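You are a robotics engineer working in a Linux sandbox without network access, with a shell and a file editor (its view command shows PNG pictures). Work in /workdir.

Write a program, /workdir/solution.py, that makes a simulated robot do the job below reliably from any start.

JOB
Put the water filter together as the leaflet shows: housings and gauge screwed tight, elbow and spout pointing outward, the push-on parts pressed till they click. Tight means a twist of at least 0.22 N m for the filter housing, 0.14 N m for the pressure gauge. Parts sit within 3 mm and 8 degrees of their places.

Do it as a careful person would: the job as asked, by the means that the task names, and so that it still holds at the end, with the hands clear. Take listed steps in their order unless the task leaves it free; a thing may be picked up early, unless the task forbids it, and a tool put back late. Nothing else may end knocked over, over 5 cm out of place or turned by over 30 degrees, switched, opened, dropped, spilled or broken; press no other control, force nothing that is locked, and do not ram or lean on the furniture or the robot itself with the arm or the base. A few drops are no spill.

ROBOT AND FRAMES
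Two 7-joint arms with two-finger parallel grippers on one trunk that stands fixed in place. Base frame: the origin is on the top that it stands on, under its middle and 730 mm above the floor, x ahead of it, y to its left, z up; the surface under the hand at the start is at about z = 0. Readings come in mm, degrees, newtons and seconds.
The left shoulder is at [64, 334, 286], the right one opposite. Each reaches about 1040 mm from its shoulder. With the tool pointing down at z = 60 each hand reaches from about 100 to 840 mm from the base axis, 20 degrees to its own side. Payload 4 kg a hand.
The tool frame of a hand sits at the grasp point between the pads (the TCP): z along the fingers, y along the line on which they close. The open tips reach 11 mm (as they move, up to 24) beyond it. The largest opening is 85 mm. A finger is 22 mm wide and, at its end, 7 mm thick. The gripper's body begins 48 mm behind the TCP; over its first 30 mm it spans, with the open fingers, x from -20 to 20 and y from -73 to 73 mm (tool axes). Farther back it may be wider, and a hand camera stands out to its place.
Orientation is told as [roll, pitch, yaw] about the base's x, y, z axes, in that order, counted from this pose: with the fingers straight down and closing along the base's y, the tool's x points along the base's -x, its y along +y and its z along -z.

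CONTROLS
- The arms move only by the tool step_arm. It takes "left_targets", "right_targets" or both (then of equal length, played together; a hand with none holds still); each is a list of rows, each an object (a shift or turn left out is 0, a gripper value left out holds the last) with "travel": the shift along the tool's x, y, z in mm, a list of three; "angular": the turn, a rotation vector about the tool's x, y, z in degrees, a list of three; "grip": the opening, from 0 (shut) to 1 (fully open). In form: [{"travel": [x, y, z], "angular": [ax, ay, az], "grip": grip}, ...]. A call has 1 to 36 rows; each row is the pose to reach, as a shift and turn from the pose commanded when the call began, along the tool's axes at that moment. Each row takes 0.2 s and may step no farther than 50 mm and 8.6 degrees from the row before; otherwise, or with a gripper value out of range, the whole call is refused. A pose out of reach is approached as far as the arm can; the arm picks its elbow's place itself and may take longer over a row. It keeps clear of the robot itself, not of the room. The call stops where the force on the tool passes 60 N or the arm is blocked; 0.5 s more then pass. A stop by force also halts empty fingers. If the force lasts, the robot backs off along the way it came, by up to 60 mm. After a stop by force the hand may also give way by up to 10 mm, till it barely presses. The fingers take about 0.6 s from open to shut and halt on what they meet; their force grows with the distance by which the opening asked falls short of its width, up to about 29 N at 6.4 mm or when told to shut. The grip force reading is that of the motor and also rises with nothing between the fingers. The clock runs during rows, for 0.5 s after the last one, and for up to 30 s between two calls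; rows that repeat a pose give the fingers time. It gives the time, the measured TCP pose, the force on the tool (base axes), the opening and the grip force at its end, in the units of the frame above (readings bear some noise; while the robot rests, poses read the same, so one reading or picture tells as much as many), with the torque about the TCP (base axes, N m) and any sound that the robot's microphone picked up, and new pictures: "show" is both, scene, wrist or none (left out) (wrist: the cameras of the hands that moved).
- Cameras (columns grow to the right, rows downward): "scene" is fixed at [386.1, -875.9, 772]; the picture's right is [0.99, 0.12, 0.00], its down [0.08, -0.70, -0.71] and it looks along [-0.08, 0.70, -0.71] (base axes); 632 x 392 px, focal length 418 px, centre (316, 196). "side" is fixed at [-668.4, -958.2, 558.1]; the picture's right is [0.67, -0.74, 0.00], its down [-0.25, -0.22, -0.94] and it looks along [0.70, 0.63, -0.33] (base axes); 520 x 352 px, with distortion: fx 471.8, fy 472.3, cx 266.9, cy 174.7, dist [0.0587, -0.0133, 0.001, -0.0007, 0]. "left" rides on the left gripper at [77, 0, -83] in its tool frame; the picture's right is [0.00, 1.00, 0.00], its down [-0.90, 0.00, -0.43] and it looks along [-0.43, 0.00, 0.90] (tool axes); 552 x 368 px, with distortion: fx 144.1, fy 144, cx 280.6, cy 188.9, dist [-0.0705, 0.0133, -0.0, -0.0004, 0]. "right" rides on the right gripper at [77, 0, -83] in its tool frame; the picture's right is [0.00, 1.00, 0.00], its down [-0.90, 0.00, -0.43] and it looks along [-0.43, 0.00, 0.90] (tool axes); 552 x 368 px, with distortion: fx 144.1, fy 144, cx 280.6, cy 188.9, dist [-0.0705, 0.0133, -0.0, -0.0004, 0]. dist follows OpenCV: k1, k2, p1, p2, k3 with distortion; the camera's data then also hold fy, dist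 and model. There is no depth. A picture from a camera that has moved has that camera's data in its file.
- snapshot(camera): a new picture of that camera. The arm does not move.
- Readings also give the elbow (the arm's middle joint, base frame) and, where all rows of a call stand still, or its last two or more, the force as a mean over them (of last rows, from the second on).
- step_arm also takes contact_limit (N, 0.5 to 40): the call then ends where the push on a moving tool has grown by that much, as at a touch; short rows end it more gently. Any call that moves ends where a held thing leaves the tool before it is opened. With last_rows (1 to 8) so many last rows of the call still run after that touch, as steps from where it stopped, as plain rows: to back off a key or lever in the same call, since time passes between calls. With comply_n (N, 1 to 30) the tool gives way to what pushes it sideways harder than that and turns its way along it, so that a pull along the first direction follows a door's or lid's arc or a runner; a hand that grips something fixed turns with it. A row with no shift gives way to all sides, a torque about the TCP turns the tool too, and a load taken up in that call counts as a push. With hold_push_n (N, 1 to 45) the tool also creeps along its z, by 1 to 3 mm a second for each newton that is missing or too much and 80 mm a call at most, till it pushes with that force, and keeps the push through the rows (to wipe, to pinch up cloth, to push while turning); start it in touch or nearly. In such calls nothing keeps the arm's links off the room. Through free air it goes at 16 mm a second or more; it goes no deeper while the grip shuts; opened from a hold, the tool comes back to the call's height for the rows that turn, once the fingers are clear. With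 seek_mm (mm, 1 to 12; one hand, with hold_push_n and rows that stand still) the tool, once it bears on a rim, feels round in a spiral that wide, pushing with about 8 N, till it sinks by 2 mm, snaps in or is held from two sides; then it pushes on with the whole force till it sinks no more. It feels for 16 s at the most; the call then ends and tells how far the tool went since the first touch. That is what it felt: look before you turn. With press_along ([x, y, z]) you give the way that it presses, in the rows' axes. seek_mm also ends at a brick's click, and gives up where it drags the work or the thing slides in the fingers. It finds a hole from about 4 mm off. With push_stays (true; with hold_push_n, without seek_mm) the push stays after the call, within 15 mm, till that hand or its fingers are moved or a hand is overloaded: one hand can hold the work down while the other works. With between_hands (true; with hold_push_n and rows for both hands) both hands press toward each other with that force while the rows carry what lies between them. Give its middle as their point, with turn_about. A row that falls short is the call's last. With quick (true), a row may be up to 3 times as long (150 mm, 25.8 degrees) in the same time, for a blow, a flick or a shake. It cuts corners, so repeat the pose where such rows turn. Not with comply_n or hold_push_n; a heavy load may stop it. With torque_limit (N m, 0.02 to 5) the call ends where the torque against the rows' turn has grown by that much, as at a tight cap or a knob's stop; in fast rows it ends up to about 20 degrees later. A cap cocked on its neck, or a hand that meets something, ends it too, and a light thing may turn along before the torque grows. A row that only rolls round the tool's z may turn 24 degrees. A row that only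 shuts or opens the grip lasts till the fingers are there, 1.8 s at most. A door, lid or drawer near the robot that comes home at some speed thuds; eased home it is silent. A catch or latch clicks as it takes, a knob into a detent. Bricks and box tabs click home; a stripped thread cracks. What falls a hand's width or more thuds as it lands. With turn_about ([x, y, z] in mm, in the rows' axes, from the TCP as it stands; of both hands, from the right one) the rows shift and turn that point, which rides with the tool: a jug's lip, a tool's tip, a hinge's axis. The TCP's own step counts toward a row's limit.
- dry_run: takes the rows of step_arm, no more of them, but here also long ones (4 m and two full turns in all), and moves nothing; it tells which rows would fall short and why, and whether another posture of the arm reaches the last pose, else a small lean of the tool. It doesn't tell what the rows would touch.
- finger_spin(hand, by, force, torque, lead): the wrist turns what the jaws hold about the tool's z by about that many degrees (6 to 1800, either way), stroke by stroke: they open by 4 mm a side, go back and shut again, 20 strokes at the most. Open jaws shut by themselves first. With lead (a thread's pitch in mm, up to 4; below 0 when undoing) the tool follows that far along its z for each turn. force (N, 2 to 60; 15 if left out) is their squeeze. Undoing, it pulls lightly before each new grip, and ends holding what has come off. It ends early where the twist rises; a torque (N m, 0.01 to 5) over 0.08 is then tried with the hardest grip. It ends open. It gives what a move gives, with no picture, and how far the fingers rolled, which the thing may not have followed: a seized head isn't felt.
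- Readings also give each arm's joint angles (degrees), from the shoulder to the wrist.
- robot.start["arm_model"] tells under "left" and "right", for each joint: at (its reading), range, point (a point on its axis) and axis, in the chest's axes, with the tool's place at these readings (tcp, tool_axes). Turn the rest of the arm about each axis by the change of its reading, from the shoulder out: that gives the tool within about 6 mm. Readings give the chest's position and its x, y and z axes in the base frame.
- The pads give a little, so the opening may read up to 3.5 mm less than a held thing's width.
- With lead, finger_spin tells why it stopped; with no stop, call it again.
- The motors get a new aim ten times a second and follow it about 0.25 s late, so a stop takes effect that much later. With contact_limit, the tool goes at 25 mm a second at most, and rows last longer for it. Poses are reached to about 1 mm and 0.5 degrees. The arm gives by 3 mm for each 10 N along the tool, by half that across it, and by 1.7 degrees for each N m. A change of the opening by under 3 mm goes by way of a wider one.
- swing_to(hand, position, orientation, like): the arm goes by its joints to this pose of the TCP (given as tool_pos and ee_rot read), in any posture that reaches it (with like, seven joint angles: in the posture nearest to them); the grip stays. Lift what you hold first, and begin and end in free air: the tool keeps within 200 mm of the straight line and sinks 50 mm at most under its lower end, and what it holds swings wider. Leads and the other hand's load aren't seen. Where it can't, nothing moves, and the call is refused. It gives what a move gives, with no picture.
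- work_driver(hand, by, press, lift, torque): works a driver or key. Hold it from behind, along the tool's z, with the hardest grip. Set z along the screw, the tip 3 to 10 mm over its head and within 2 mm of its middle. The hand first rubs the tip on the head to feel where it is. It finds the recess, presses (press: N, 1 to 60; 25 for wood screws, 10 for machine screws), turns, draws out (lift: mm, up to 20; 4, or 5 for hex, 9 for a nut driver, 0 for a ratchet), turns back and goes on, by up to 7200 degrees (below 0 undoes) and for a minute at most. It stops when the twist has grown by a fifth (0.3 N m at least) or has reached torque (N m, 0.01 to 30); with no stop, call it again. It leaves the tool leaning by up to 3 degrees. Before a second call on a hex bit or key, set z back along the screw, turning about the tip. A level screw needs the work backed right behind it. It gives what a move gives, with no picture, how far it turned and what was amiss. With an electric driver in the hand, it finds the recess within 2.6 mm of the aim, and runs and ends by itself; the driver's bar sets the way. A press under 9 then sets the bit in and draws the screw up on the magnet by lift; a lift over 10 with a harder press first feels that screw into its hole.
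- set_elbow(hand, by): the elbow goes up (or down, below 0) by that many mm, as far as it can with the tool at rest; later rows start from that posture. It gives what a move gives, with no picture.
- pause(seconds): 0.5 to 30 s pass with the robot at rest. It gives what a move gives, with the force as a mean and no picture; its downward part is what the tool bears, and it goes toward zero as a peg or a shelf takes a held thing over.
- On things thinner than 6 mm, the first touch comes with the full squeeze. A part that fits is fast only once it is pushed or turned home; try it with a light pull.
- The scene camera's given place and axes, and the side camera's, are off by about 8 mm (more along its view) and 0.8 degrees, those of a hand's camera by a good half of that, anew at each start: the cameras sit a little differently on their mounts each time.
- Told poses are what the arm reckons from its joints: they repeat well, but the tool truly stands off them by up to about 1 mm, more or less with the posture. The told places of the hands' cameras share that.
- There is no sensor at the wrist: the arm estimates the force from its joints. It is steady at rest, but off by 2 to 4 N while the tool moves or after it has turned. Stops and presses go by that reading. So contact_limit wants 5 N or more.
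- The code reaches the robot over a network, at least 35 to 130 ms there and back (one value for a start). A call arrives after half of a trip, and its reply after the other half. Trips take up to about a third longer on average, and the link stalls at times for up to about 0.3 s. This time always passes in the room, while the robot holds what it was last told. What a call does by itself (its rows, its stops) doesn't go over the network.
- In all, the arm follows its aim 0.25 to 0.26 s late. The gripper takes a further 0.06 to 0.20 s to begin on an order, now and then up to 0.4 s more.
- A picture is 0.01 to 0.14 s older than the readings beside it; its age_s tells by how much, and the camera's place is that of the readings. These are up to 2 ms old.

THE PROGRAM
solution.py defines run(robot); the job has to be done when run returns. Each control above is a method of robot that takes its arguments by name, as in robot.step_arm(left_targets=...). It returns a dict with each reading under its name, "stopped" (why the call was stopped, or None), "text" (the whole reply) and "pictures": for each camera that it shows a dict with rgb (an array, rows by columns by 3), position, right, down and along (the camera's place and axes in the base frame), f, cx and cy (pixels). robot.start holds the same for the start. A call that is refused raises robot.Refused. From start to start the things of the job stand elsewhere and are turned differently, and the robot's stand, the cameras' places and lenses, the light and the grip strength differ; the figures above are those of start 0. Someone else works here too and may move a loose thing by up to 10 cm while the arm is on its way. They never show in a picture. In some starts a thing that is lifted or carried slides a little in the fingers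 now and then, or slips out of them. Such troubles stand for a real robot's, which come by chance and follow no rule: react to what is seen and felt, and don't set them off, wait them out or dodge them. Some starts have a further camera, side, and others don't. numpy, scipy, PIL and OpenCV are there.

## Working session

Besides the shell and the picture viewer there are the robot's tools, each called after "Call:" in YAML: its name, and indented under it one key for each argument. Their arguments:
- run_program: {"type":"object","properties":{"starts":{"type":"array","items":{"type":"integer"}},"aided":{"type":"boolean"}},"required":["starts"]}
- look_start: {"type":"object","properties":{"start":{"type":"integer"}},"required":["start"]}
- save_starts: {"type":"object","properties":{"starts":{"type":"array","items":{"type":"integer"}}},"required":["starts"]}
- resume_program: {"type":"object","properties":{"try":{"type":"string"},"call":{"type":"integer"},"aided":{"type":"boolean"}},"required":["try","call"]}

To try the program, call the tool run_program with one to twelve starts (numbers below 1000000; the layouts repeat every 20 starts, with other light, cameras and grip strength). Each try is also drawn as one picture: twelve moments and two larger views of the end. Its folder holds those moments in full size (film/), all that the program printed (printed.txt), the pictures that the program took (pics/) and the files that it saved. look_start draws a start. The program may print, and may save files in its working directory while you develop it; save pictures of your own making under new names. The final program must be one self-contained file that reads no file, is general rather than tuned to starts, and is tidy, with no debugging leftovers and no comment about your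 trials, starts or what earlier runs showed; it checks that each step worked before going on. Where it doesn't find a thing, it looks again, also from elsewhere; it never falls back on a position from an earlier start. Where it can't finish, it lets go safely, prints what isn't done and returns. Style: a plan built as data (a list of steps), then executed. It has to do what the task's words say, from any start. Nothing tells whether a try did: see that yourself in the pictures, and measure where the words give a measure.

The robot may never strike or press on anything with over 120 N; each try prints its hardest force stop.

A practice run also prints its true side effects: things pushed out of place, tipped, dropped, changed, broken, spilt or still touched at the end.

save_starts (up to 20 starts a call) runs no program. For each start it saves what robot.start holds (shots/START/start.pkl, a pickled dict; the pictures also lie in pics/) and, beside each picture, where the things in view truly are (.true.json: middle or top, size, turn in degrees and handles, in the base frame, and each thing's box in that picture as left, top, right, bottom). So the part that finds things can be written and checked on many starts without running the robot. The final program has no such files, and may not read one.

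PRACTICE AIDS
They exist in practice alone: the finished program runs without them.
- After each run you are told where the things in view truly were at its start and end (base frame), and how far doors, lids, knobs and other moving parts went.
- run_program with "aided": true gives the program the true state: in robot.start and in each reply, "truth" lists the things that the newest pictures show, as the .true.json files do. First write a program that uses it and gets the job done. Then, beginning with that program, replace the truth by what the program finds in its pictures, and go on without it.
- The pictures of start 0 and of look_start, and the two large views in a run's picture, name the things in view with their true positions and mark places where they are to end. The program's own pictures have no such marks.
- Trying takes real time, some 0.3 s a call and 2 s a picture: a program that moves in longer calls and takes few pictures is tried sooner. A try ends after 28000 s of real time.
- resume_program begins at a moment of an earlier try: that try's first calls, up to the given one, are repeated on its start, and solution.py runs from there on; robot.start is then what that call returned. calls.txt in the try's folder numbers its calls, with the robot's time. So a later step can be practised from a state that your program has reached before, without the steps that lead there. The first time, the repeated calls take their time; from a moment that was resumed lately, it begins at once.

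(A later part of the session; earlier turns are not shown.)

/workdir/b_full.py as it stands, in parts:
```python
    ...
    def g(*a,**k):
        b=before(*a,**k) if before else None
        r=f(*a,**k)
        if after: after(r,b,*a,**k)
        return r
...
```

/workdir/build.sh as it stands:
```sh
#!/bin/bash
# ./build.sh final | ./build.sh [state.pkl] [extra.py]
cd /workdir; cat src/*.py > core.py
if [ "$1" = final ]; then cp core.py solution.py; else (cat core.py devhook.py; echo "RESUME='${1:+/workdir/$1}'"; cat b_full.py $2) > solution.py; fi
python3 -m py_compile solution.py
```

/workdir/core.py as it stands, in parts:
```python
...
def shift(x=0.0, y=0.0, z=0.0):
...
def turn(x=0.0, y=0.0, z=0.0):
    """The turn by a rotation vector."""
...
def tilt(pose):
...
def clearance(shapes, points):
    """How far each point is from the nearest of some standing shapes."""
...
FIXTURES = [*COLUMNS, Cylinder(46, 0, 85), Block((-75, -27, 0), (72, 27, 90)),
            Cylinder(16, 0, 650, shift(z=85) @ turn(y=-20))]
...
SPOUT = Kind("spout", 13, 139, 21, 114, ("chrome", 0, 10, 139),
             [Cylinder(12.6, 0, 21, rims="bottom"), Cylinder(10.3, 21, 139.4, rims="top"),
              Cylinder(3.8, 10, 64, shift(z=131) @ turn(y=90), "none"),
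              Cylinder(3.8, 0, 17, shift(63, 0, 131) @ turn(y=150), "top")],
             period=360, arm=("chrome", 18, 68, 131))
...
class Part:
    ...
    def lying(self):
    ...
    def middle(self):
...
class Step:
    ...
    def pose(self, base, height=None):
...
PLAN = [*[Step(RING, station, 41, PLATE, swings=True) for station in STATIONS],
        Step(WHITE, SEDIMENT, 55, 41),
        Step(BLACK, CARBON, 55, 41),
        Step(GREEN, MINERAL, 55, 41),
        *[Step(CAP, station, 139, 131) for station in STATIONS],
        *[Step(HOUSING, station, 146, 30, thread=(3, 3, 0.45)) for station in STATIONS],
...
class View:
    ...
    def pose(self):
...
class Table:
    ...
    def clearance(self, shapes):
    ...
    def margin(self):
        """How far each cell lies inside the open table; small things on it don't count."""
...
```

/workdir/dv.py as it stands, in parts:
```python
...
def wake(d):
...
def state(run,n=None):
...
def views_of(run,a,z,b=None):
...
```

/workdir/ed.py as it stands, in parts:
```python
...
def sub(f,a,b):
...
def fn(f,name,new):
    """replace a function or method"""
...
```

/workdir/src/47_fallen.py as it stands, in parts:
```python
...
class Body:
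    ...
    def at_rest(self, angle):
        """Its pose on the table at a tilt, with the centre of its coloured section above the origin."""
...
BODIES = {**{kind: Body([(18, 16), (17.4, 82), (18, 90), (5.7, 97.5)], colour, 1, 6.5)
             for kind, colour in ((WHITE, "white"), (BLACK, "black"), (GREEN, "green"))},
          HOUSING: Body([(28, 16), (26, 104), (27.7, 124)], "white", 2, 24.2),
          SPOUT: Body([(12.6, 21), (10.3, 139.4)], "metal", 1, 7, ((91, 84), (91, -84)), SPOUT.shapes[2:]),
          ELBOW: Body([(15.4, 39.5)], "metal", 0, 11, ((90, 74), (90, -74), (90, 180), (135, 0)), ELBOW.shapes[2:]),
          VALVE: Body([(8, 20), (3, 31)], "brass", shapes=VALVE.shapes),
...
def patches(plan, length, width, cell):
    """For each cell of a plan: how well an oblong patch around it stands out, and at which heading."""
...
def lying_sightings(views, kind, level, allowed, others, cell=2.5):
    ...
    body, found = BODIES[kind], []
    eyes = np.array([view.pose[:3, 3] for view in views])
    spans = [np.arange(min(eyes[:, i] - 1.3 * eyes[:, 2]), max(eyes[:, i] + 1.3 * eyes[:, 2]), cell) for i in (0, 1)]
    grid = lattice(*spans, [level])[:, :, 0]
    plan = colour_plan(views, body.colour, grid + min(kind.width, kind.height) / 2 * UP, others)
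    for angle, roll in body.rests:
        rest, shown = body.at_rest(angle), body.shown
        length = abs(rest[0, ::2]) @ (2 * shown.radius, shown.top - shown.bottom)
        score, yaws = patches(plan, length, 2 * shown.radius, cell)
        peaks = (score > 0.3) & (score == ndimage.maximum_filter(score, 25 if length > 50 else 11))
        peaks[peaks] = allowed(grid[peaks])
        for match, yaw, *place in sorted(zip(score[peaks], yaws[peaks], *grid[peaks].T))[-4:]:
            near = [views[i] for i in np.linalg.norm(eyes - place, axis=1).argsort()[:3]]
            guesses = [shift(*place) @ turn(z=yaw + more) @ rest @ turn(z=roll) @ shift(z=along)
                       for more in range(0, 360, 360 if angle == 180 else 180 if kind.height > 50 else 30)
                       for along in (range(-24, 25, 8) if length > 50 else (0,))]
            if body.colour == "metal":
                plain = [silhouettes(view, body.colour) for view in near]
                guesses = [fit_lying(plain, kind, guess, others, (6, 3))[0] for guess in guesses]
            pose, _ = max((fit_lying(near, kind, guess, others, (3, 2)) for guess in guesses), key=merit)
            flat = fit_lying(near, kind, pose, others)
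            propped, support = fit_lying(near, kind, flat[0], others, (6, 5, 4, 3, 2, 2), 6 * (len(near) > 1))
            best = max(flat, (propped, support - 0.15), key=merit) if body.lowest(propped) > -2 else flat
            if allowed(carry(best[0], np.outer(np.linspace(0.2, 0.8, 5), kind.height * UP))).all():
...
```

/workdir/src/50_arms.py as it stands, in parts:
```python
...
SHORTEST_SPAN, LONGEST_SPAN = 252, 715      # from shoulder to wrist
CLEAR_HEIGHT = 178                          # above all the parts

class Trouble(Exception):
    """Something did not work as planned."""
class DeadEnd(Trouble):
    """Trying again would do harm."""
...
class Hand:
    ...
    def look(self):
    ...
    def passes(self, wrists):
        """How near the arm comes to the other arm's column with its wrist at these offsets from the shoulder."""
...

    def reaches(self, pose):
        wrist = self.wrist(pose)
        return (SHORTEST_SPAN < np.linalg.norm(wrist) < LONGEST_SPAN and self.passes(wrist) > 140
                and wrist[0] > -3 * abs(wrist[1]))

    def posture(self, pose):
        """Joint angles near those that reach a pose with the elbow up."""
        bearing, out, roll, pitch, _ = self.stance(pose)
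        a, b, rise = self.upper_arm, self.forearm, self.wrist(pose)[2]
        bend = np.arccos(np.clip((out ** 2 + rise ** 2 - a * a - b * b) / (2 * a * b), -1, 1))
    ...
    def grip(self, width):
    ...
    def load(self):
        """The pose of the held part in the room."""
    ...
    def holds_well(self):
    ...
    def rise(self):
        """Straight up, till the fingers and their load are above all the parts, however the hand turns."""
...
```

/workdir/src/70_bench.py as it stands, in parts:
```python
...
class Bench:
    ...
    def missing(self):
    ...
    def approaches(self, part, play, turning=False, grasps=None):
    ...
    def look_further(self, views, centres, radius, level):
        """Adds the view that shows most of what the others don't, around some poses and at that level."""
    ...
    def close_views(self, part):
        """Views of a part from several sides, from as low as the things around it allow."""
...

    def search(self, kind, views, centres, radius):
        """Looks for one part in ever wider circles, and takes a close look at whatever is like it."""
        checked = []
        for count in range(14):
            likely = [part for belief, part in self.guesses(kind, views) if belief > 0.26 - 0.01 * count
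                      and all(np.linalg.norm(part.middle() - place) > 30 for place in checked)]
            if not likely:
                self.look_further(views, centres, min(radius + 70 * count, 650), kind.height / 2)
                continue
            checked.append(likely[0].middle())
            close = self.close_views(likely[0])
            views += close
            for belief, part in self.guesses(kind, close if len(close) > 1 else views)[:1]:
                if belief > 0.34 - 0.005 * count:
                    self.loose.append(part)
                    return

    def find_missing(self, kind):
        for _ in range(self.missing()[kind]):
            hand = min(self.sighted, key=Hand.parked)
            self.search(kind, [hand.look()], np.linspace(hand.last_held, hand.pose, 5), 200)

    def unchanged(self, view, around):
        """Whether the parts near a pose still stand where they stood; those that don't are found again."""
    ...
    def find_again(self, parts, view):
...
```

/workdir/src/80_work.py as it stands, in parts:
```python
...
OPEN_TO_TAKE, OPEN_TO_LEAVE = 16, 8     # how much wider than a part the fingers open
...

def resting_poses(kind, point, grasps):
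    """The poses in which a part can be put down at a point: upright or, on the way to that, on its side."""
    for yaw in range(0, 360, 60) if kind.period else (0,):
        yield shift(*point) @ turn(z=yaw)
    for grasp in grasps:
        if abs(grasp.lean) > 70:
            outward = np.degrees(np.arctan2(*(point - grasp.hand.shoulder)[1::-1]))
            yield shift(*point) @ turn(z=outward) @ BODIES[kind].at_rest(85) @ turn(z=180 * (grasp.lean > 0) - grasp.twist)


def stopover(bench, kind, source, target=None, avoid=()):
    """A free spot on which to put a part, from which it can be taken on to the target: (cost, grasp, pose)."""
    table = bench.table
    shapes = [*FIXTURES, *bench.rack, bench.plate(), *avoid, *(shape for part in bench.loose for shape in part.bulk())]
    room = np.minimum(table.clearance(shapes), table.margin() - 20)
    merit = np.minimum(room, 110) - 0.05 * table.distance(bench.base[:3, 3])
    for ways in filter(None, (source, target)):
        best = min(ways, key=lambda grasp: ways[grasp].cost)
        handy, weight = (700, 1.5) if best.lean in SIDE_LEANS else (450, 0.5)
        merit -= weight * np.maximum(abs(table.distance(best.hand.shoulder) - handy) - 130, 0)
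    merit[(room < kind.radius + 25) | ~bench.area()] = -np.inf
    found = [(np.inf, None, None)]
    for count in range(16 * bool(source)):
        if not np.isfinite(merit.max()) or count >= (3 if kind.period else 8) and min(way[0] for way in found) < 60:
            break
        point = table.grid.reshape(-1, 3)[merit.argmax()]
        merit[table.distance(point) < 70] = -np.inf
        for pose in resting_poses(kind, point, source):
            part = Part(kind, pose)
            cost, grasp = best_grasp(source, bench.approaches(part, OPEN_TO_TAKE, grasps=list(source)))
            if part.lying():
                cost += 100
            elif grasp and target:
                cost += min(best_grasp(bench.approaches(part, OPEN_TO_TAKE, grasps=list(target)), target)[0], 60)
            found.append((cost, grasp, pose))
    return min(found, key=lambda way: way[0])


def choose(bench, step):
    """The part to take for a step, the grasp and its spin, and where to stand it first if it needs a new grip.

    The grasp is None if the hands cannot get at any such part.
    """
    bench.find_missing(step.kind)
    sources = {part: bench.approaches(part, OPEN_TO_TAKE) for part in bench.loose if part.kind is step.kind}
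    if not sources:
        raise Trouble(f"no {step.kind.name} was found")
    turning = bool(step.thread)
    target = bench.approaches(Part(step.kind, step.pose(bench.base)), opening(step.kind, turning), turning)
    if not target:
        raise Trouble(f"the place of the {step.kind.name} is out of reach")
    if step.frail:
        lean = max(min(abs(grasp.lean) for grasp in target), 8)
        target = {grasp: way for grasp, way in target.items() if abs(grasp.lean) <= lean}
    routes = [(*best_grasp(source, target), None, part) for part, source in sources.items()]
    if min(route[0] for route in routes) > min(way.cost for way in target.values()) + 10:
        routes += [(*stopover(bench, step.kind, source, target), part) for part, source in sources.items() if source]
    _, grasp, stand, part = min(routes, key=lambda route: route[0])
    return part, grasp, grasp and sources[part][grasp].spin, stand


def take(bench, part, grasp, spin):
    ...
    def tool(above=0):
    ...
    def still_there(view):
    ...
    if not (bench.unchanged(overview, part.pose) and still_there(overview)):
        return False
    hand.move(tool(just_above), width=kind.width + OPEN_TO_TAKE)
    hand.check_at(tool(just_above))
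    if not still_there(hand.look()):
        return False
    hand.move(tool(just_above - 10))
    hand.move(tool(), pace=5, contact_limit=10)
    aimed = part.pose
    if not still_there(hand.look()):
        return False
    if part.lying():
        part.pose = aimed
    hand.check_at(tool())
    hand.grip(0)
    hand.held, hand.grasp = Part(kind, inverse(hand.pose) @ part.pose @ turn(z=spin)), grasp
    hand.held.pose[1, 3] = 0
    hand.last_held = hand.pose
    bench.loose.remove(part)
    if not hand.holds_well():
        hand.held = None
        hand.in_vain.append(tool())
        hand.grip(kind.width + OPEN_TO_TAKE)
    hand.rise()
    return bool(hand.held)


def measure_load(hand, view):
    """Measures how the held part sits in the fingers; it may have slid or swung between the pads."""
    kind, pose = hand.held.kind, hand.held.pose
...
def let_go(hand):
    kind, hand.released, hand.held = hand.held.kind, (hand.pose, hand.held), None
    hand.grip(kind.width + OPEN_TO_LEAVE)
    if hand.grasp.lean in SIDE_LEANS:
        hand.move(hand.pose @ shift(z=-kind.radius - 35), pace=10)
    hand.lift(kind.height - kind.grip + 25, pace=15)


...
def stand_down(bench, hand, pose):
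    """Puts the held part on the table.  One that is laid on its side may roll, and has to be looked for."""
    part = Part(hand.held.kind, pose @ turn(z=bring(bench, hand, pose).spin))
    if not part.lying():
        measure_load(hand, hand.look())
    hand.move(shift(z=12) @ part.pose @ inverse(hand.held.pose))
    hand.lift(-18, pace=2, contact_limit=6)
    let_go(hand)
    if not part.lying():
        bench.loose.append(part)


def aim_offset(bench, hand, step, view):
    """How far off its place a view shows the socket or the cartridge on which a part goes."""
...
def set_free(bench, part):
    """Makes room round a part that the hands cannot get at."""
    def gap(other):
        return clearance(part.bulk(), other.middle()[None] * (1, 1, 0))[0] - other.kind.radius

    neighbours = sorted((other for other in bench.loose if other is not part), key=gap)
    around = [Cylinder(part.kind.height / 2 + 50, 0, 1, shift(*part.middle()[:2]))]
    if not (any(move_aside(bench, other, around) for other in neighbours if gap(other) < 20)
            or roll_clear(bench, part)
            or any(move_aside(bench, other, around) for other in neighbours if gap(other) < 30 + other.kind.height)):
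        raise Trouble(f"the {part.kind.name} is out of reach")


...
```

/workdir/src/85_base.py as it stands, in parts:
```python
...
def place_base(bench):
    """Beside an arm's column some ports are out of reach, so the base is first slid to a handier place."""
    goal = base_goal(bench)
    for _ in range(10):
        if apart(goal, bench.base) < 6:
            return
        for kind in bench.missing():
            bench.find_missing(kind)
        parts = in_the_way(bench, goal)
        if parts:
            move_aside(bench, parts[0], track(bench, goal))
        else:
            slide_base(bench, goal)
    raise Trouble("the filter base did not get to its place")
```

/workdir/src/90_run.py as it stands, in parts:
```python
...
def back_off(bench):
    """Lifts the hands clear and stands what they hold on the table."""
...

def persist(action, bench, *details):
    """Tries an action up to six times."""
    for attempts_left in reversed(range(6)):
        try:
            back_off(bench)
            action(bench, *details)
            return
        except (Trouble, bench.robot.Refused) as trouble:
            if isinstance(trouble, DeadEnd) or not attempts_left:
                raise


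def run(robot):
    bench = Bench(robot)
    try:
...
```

View /workdir/tmp/a.png

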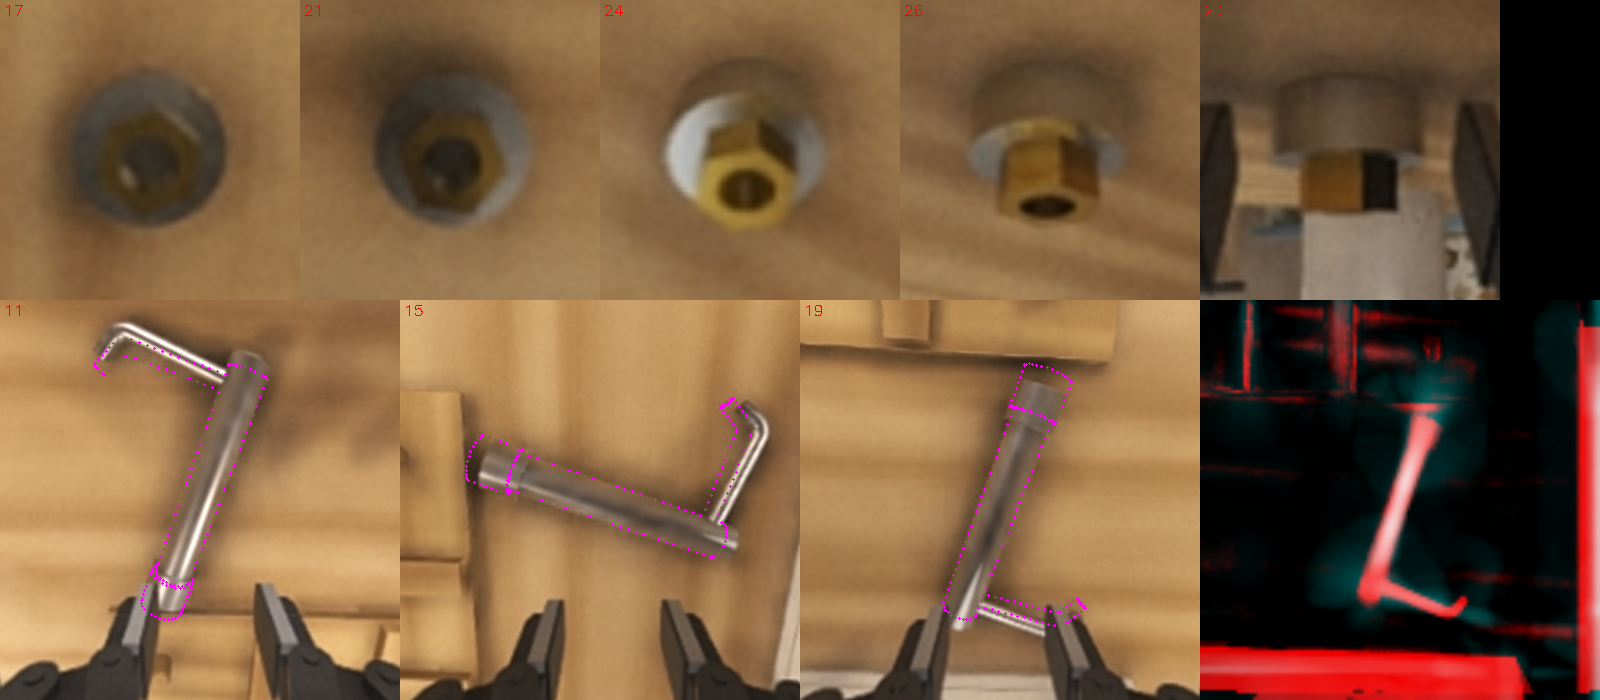

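```bash
cd /workdir && cat > e.py <<'E'
from ed import *
sub('47_fallen.py','range(-24, 25, 8) if length > 50','range(-40, 41, 8) if length > 100 else (-16, -8, 0, 8, 16) if length > 50')
sub('47_fallen.py','''                       for along in (range(-40, 41, 8) if length > 100 else (-16, -8, 0, 8, 16) if length > 50 else (0,))]
''','''                       for along in range(-play, play + 1, 8)]
''')
sub('47_fallen.py','''        score, yaws = patches(''','''        play = 8 * max(int(length / 16) - 2, 0)
        score, yaws = patches(''')
fn('50_arms.py','reaches','''
    def reaches(self, pose):
        wrist = self.wrist(pose)
        span = np.linalg.norm(wrist)
        if not (SHORTEST_SPAN < span < LONGEST_SPAN and self.passes(wrist) > 140 and wrist[0] > -3 * abs(wrist[1])):
            return False
        forearm_slant = np.arccos((span ** 2 + self.forearm ** 2 - self.upper_arm ** 2) / (2 * span * self.forearm))
        return np.degrees(np.arccos(wrist @ pose[:3, 2] / span) - forearm_slant) < SHARPEST_WRIST
''')
sub('50_arms.py','''CLEAR_HEIGHT = 178 ''','''SHARPEST_WRIST = 110
CLEAR_HEIGHT = 178 ''')
fn('70_bench.py','search','''
    def search(self, kind, views, centres, radius):
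        """Looks for one part in ever wider circles, and takes a close look at whatever is like it."""
        def new(part):
            return all(np.linalg.norm(part.middle() - place) > 30 for place in checked)

        checked = []
        for count in range(14):
            guesses, sure = self.guesses(kind, views), 0.44 - 0.005 * count
            likely = [part for belief, part in guesses if belief > 0.26 - 0.01 * count and new(part)]
            found = [part for belief, part in guesses[:1] if belief > sure and not new(part)]
            if likely and not found:
                checked.append(likely[0].middle())
                close = self.close_views(likely[0])
                views += close
                if len(close) > 1:
                    found = [part for belief, part in self.guesses(kind, close)[:1] if belief > sure - 0.1]
            if found:
                self.loose += found
                return
            if not likely:
                self.look_further(views, centres, min(radius + 70 * count, 650), kind.height / 2)
''')
fn('70_bench.py','find_missing','''
    def find_missing(self):
        for kind in self.missing().elements():
            hand = min(self.sighted, key=Hand.parked)
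            self.search(kind, [hand.look()], np.linspace(hand.last_held, hand.pose, 5), 200)
''')
sub('80_work.py','''    bench.find_missing(step.kind)
    sources =''','''    if not any(part.kind is step.kind for part in bench.loose):
        bench.find_missing()
    sources =''')
sub('80_work.py','raise Trouble(f"no {step.kind.name} was found")','raise DeadEnd(f"no {step.kind.name} was found")')
sub('80_work.py','''    bench.loose.remove(part)
    if not hand.holds_well():
        hand.held = None
        hand.in_vain.append(tool())
        hand.grip(kind.width + OPEN_TO_TAKE)
    hand.rise()
    return bool(hand.held)
''','''    if not hand.holds_well():
        hand.in_vain.append(tool())
        let_go(hand)
        hand.rise()
        bench.find_again([part], hand.look())
        return False
    bench.loose.remove(part)
    hand.rise()
    return True
''')
sub('80_work.py','''    aimed = part.pose
    if not still_there(hand.look()):
        return False
    if part.lying():
        part.pose = aimed
''','''    if not (part.lying() or still_there(hand.look())):
        return False
''')
sub('80_work.py','hand.grip(kind.width + OPEN_TO_LEAVE)\n    if hand.grasp','hand.grip(max(kind.width, hand.width) + OPEN_TO_LEAVE)\n    if hand.grasp')
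sub('80_work.py','''    if not part.lying():
        bench.loose.append(part)
''','''    bench.loose.append(part)
    if part.lying():
        bench.find_again([part], hand.look())
''')
sub('80_work.py','''        raise Trouble(f"the {part.kind.name} is out of reach")
''','''        bench.loose.remove(part)
        raise Trouble(f"the {part.kind.name} is out of reach")
''')
sub('85_base.py','''        for kind in bench.missing():
            bench.find_missing(kind)
''','')
fn('90_run.py','persist','''
def persist(action, bench, *details):
    """Tries an action up to five times, and looks for what has got lost in between."""
    for attempt in range(5):
        try:
            back_off(bench)
            if attempt:
                bench.find_missing()
            action(bench, *details)
            return
        except (Trouble, bench.robot.Refused) as trouble:
            if isinstance(trouble, DeadEnd) or attempt == 4:
                raise
''')
fn('80_work.py','resting_poses','''
def resting_poses(kind, point, grasps):
    """The poses in which a part can be put down at a point: upright or, on the way to that, on its side."""
    for yaw in range(0, 360, 60) if kind.period else (0,):
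        yield shift(*point) @ turn(z=yaw)
    for grasp in grasps:
        if abs(grasp.lean) > 70:
            outward = np.degrees(np.arctan2(*(point - grasp.hand.shoulder)[1::-1]))
            on_its_side = BODIES[kind].at_rest(85) @ turn(z=180 * (grasp.lean > 0) - grasp.twist)
            yield shift(*point) @ turn(z=outward) @ on_its_side
''')
sub('80_work.py','''    room = np.minimum(table.clearance(shapes), table.margin() - 20)
''','''    room = np.min([table.clearance(shapes), table.clearance(FIXTURES) - 50, table.margin() - 20], 0)
''')
sub('80_work.py','(700, 1.5) if best.lean','(660, 1.5) if best.lean')
E
python3 e.py; ./build.sh; cat > t.py <<'E'
from dv import *
b,V=views_of('032_start65',9,19,state('032_start65',4))
F=b.guesses(SPOUT,V);print([(round(f,2),p.middle()) for f,p in F[:3]]);b.loose=[F[0][1]]
def show(b,k):
    t=time.time();r=choose(b,PLAN[k]);print(r[0].middle(),r[1] and (r[1].hand.side,r[1].lean,r[1].twist),r[2],None if r[3] is None else (r[3][:2,3],tilt(r[3])),time.time()-t)
    print({(g.hand.side,g.lean):(round(w.cost),int(w.spin)) for g,w in b.approaches(r[0],16).items()})
show(b,19)
D=pickle.load(open('tmp/slips.pkl','rb'))
for d,s,k in ((D[1],[1336,1340,1344],19),(D[2],[735,775,763],15)):
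    wake(d);b=state(d['run'],d['n']);b.loose.append(b.guesses(PLAN[k].kind,[v for v in d['views'] if v.i in s])[0][1]);show(b,k)
E
python3 t.py & python3 t3.py 12 26 28 30 36 38 40| cut -c1-170; wait
```

```text
[(np.float64(0.58), array([327.33, 487.16,  11.19])), (np.float64(0.33), array([327.41, 487.11,  11.19])), (np.float64(0.06), array([388.13, 502.03,  69.5 ]))]
[327.33 487.16  11.19] ('left', -55, np.float64(276.0)) 0 (array([ 440., -110.]), np.float64(0.0)) 5.531147480010986
{('left', -55): (11, 0), ('left', -65): (7, 0), ('left', -78): (2, 0), ('left', 46): (17, 0), ('left', 60): (10, 0), ('left', 78): (2, 0)}
[114.98 590.78  11.33] ('left', -55, np.float64(83.99999999999999)) 0 (array([490.,  30.]), np.float64(0.0)) 6.84288215637207
{('left', -55): (7, 0), ('left', -65): (5, 0), ('left', -78): (2, 0), ('left', -135): (13, 0), ('left', 46): (14, 0), ('left', 60): (9, 0), ('left', 78): (2, 0), ('left', 130): (8, 0)}
[ 258.53 -166.5    14.  ] ('right', -135, 0) -320 (array([146.6 , 170.37]), np.float64(85.0)) 12.339629411697388
{('right', -135): (7, -320), ('right', 130): (13, -140), ('left', -135): (10, -280), ('left', 130): (9, -220)}
12 knob None [('0.74', 515, 148, 9, 180), ('0.40', 516, 147, 14, 90)] ('l', -135, -40, (247, -231, 85)) 11s
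26 marker None [('0.65', 468, -54, 7, 180), ('0.29', 466, -50, 17, 90)] ('r', -135, -340, (129, 193, 85)) 13s
28 cap 180 [('0.66', 267, -227, 8, 180), ('0.47', 268, -226, 14, 50)] ('r', -135, -30, (128, 186, 85)) 13s
30 housing 90 [('0.55', 459, 308, 28, 90), ('0.38', 462, 307, 28, 90)] ('l', 46, -160, (240, -110, 0)) 27s
36 marker None [('0.58', 473, 533, 7, 180), ('0.26', 476, 525, 17, 90)] ('l', -135, -100, (484, 24, 85)) 10s
38 cap 0 [('0.63', 304, -235, 8, 180), ('0.35', 302, -233, 14, 50)] ('r', -135, -20, (489, -8, 85)) 12s
40 housing 90 [('0.62', 95, 128, 28, 90), ('0.47', 96, 124, 28, 90)] ('r', -78, -10, (440, 130, 0)) 21s
```

```bash
cd /workdir && wc -l src/*.py && cat build.sh && cat devhook.py b_full.py x_drop.py
```

```text
   249 src/10_geometry.py
   132 src/20_parts.py
   229 src/30_vision.py
    69 src/40_table.py
   137 src/45_finding.py
   132 src/47_fallen.py
   183 src/50_arms.py
   113 src/60_grasps.py
   295 src/70_bench.py
   476 src/80_work.py
    83 src/85_base.py
    49 src/90_run.py
  2147 total
#!/bin/bash
# ./build.sh final | ./build.sh [state.pkl] [extra.py]
cd /workdir; cat src/*.py > core.py
if [ "$1" = final ]; then cp core.py solution.py; else (cat core.py devhook.py; echo "RESUME='${1:+/workdir/$1}'"; cat b_full.py $2) > solution.py; fi
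python3 -m py_compile solution.py
import pickle as _pk, time as _tm
class Proxy:
    def __init__(s,robot):
        s._r=robot; s.start=robot.start; s.Refused=robot.Refused; s._f=open('log.pkl','wb'); s._t=_tm.time(); s._put('start',{},robot.start); s.last=robot.start; s.n=0
    def _put(s,name,kw,r):
        r=dict(r)
        if r.get('pictures'): r['pictures']={k:dict(p,rgb=cv2.imencode('.png',np.asarray(p['rgb']))[1]) for k,p in r['pictures'].items()}
        _pk.dump((name,kw,r,_tm.time()-s._t),s._f); s._f.flush()
    def __getattr__(s,name):
        def f(**kw):
            s.n+=1
            try: r=getattr(s._r,name)(**kw)
            except s.Refused as e:
                print('REFUSED',name,e,kw); s._put(name,kw,dict(refused=str(e))); raise
            s._put(name,kw,r)
            if 'clock' in r: s.last=r
            if name=='swing_to':
                dq=np.array(r[kw['hand']+'_joint angles'])-kw['like']
                if r['stopped']: print('  swing',s.n,r['stopped'][20:55])
            return r
        return f
import copy as _cp, os as _os, traceback as _tb
np.set_printoptions(suppress=True,precision=1,linewidth=200)
_T=open('trace.txt','w');_R=[None];_N=[0]
def _say(*a): print(f'[{_R[0].n}|{_R[0].last["clock"]:.0f}]',*a,file=_T,flush=True)
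def _six(M): return np.r_[M[:3,3],rotation_vector(M)]
def _p(M): return np.r_[M[:3,3],heading(M)]
def _wrap(owner,name,after=None,before=None):
    f=getattr(owner,name) if owner else globals()[name]
    def g(*a,**k):
        b=before(*a,**k) if before else None
        r=f(*a,**k)
        if after: after(r,b,*a,**k)
        return r
    if owner: setattr(owner,name,g)
    else: globals()[name]=g
_A=[];_Lk=[]
_wrap(None,'align',lambda r,b,*a,**k:_A.append(r))
_wrap(None,'likeness',lambda r,b,*a,**k:_Lk.append(r[0][0]))
_wrap(None,'choose',lambda r,b,bench,step:_say('CHOOSE',PLAN.index(step),step.kind.name,_d(r[0])[1:],r[1] and (r[1].hand.side,'lean',r[1].lean,'tw',round(r[1].twist),'yaw',round(r[2])),'via',None if r[3] is None else _p(r[3])))
_wrap(Bench,'follow',lambda r,b,s,part,view:_say(' follow',r,_p(part.pose)-b,'sup %.2f like %.2f'%(_A[-1][1],_Lk[-1])),lambda s,part,view:_p(part.pose))
_wrap(Bench,'follow_base',lambda r,b,s,*a:_say(' base',r,_p(s.base)-b,'sup %.2f'%_A[-1][1]),lambda s,*a:_p(s.base))
_wrap(Bench,'find_again',None,lambda s,parts,*a:_say(' LOST',[(p.kind.name,_p(p.pose)) for p in parts],'sup %.2f like %.2f'%(_A[-1][1],_Lk[-1])))
_wrap(None,'measure_load',lambda r,b,hand,*a:_say(' load',_six(inverse(b)@hand.held.pose),'sup %.2f %.2f'%(_A[-2][1],_A[-1][1]),_A[-1][0]),lambda hand,*a:hand.held.pose)
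_wrap(Hand,'press',lambda r,b,s,f,**k:_say(' press',f,'seek' if k else '',b,'->',s.load()[:3,3] if s.held else s.pose[:3,3],r.get('heard') or '',(r['stopped'] or '')[30:70]),lambda s,*a,**k:s.load()[:3,3] if s.held else s.pose[:3,3])
_wrap(None,'stroke',lambda r,b,hand,axis,angle,*a,**k:k and _say(' stroke',angle,round(r[0]),r[1],'F',_R[0].last[hand.side+'_force'],'T',_R[0].last[hand.side+'_ft_torque'][2],_R[0].last.get('heard') or ''))
_wrap(None,'check_seated',lambda r,b,*a:_say(' seated',_A[-2][0],'sup %.2f %.2f'%(_A[-2][1],_A[-1][1]),a[1].sounds))
_wrap(None,'peck',lambda r,b,hand,aim:_say(' peck',(_R[0].n-b[0])//3,'caught %.1f'%b[1],'found',(hand.pose-aim)[:2,3],hand.sounds),lambda hand,aim:(_R[0].n,hand.load()[2,3]))
_wrap(None,'put_on',lambda r,b,hand,*a:_say(' on',hand.load()[:3,3],hand.sounds))
_wrap(None,'press_till_click',lambda r,b,hand,*a:_say(' click',_R[0].n-b,hand.sounds),lambda *a:_R[0].n)
_wrap(None,'back_off',None,lambda bench:[bench.robot.snapshot(camera=c) for c in ('left','right','scene')])
_wrap(Trouble,'__init__',None,lambda s,*a:_say('TROUBLE',*a))
class _Pk(_pk.Pickler):
    def persistent_id(s,o):
        if isinstance(o,Proxy): return ('robot',)
        if isinstance(o,Kind) and o in KINDS: return ('kind',KINDS.index(o))
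        if isinstance(o,Step): return ('step',PLAN.index(o))
        if isinstance(o,type) and globals().get(o.__name__) is o and o.__name__!='Counter': return ('cls',o.__name__)
class _Up(_pk.Unpickler):
    def persistent_load(s,p): return _R[0] if p[0]=='robot' else KINDS[p[1]] if p[0]=='kind' else PLAN[p[1]] if p[0]=='step' else globals()[p[1]]
def _save(bench,step):
    _say('STEP',PLAN.index(step),step.kind.name,'real',round(_tm.time()-_R[0]._t))
    with open(f'state_{_R[0].n}.pkl','wb') as f: _Pk(f,2).dump(bench.__dict__)
_wrap(None,'carry_out',None,_save)
_run=run
def run(robot):
    global PLAN,RESUME
    _R[0]=robot=Proxy(robot)
    if RESUME:
        now=robot.pause(seconds=0.5);xy=None
        if 'resume.pkl' in RESUME:
            _,RESUME,_N[0],xy=min(_pk.load(open(RESUME,'rb')),key=lambda t:np.linalg.norm(t[0]-np.r_[now['left_tool_pos'],now['right_tool_pos']]))
        st=_pk.load(open(_os.path.dirname(RESUME)+'/log.pkl','rb'))[2]
        if 'arm_model' not in st: st=_pk.load(open('/workdir/shots/0/start.pkl','rb'))
        robot.start={**st,**{k:v for k,v in now.items() if k!='pictures'}}
        def set_up(s):
            s.__dict__.update(_Up(open(RESUME,'rb')).load())
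            for h in s.hands: h.sounds=[];h.note(robot.start);h.__dict__.setdefault('in_vain',[]);h.__dict__.setdefault('last_held',shift(*xy) if xy else h.pose)
        Bench.set_up=set_up
    try: _run(robot)
    except Exception: print(_tb.format_exc()[-350:])
    print('real',round(_tm.time()-robot._t))
_wrap(None,'screw_tight',lambda r,b,hand,*a:_say(' tight',r,hand.sounds))
_wrap(None,'ease_over',lambda r,b,hand,*a:_say(' ease',(_R[0].n-b+1)//3,'z %.1f'%hand.load()[2,3]),lambda *a:_R[0].n)

def _d(p): return (p.kind.name.split()[-1],*p.middle().round().astype(int).tolist(),round(tilt(p.pose)))
_wrap(Bench,'survey',lambda r,b,s,views:_say("SURVEY",len(views),'missing',[k.name for k in s.missing()],[_d(p)[:3] for p in s.loose]))
_wrap(Bench,'search',lambda r,b,s,kind,views,*a:_say("SEARCH",kind.name,len(views),[_d(p) for p in s.loose if p not in b]),lambda s,*a:list(s.loose))
_wrap(Bench,'guesses',lambda r,b,s,kind,views:_say(" guess",len(views),[('%.2f'%f,*_d(p)[1:]) for f,p in r[:3]]))
_wrap(None,'aim_offset',lambda r,b,*a:r.any() and _say(' top',r,'sup %.2f'%_A[-1][1]))
_wrap(Bench,'look_further',lambda r,b,s,v,*a:_say(' look',_p(v[-1].holder)))
_wrap(None,'stand_down',lambda r,b,bench,hand,pose:_say(' stood',_d(Part(hand.released[1].kind,hand.released[0]@hand.released[1].pose))))

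_wrap(None,'base_goal',lambda r,b,bench:_say('GOAL',(r-bench.base)[:2,3]))
_wrap(None,'move_aside',lambda r,b,*a:_say('ASIDE',b,r),lambda bench,part,*a:_d(part))
_wrap(None,'roll_clear',lambda r,b,bench,part:_say('ROLL',b,r,_d(part)),lambda bench,part:_d(part))
_wrap(None,'place_base',None,lambda bench:_save(bench,PLAN[0]))

def _count(r,b,*a):
    _N[0]-=1
    if _N[0]==0: raise DeadEnd('enough')
_wrap(None,'carry_out',_count)
def _run(robot):
    bench=Bench(robot);bench.set_up()
    rng=np.random.default_rng(int(abs(bench.base[1,3])))
    for kind in [CAP,GAUGE,VALVE,SCREEN,KNOB,MARKER,ELBOW,CAP,(WHITE,BLACK,GREEN)[rng.integers(3)],HOUSING,SPOUT]:
        try:
            part=[p for p in bench.loose if p.kind is kind][0];src=bench.approaches(part,16)
            c,g,pose=stopover(bench,kind,src)
            if not take(bench,part,g,src[g].spin): continue
            h=g.hand;bring(bench,h,pose);top=h.pose;b=h.stance(top)[0];pitch=rng.uniform(75,105)
            opts=[tool_pose((*pose[:2,3],190+max(0,330*np.sin(np.radians(pitch-90)))),b+d,-pitch) for d in (0,25,-25,50,-50,75,-75)]
            opts=[o for o in opts if h.reaches(o) and clearance(FIXTURES,carry(o,hand_points(40))).min()>30 and bench.table.at(bench.area(),carry(o,[(0,0,-300)]))[0]]
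            if opts: h.swing(opts[0])
            else: h.move(shift(z=30)@h.pose@turn(y=60)) 
            h.held=None;h.grip(85);robot.pause(seconds=3);h.lift(40);h.swing(shift(z=20)@top)
            V=[h.look()];n=[robot.n]
            for i in range(2):
                hh,p=bench.next_lookout(V,np.clip((250-bench.table.distance(pose[:3,3]))/250,0,1),0);bench.send(hh,p);V.append(hh.look());n.append(robot.n)
            _say('DROP',KINDS.index(kind),*pose[:2,3],*n,len(opts));_save(bench,PLAN[3])
            bench.rack.append(Cylinder(40,0,1,pose))
        except Exception as e:
            _say('ERR',_tb.format_exc()[-200:])
            for h in bench.hands: h.held=None;h.grip(85)
```

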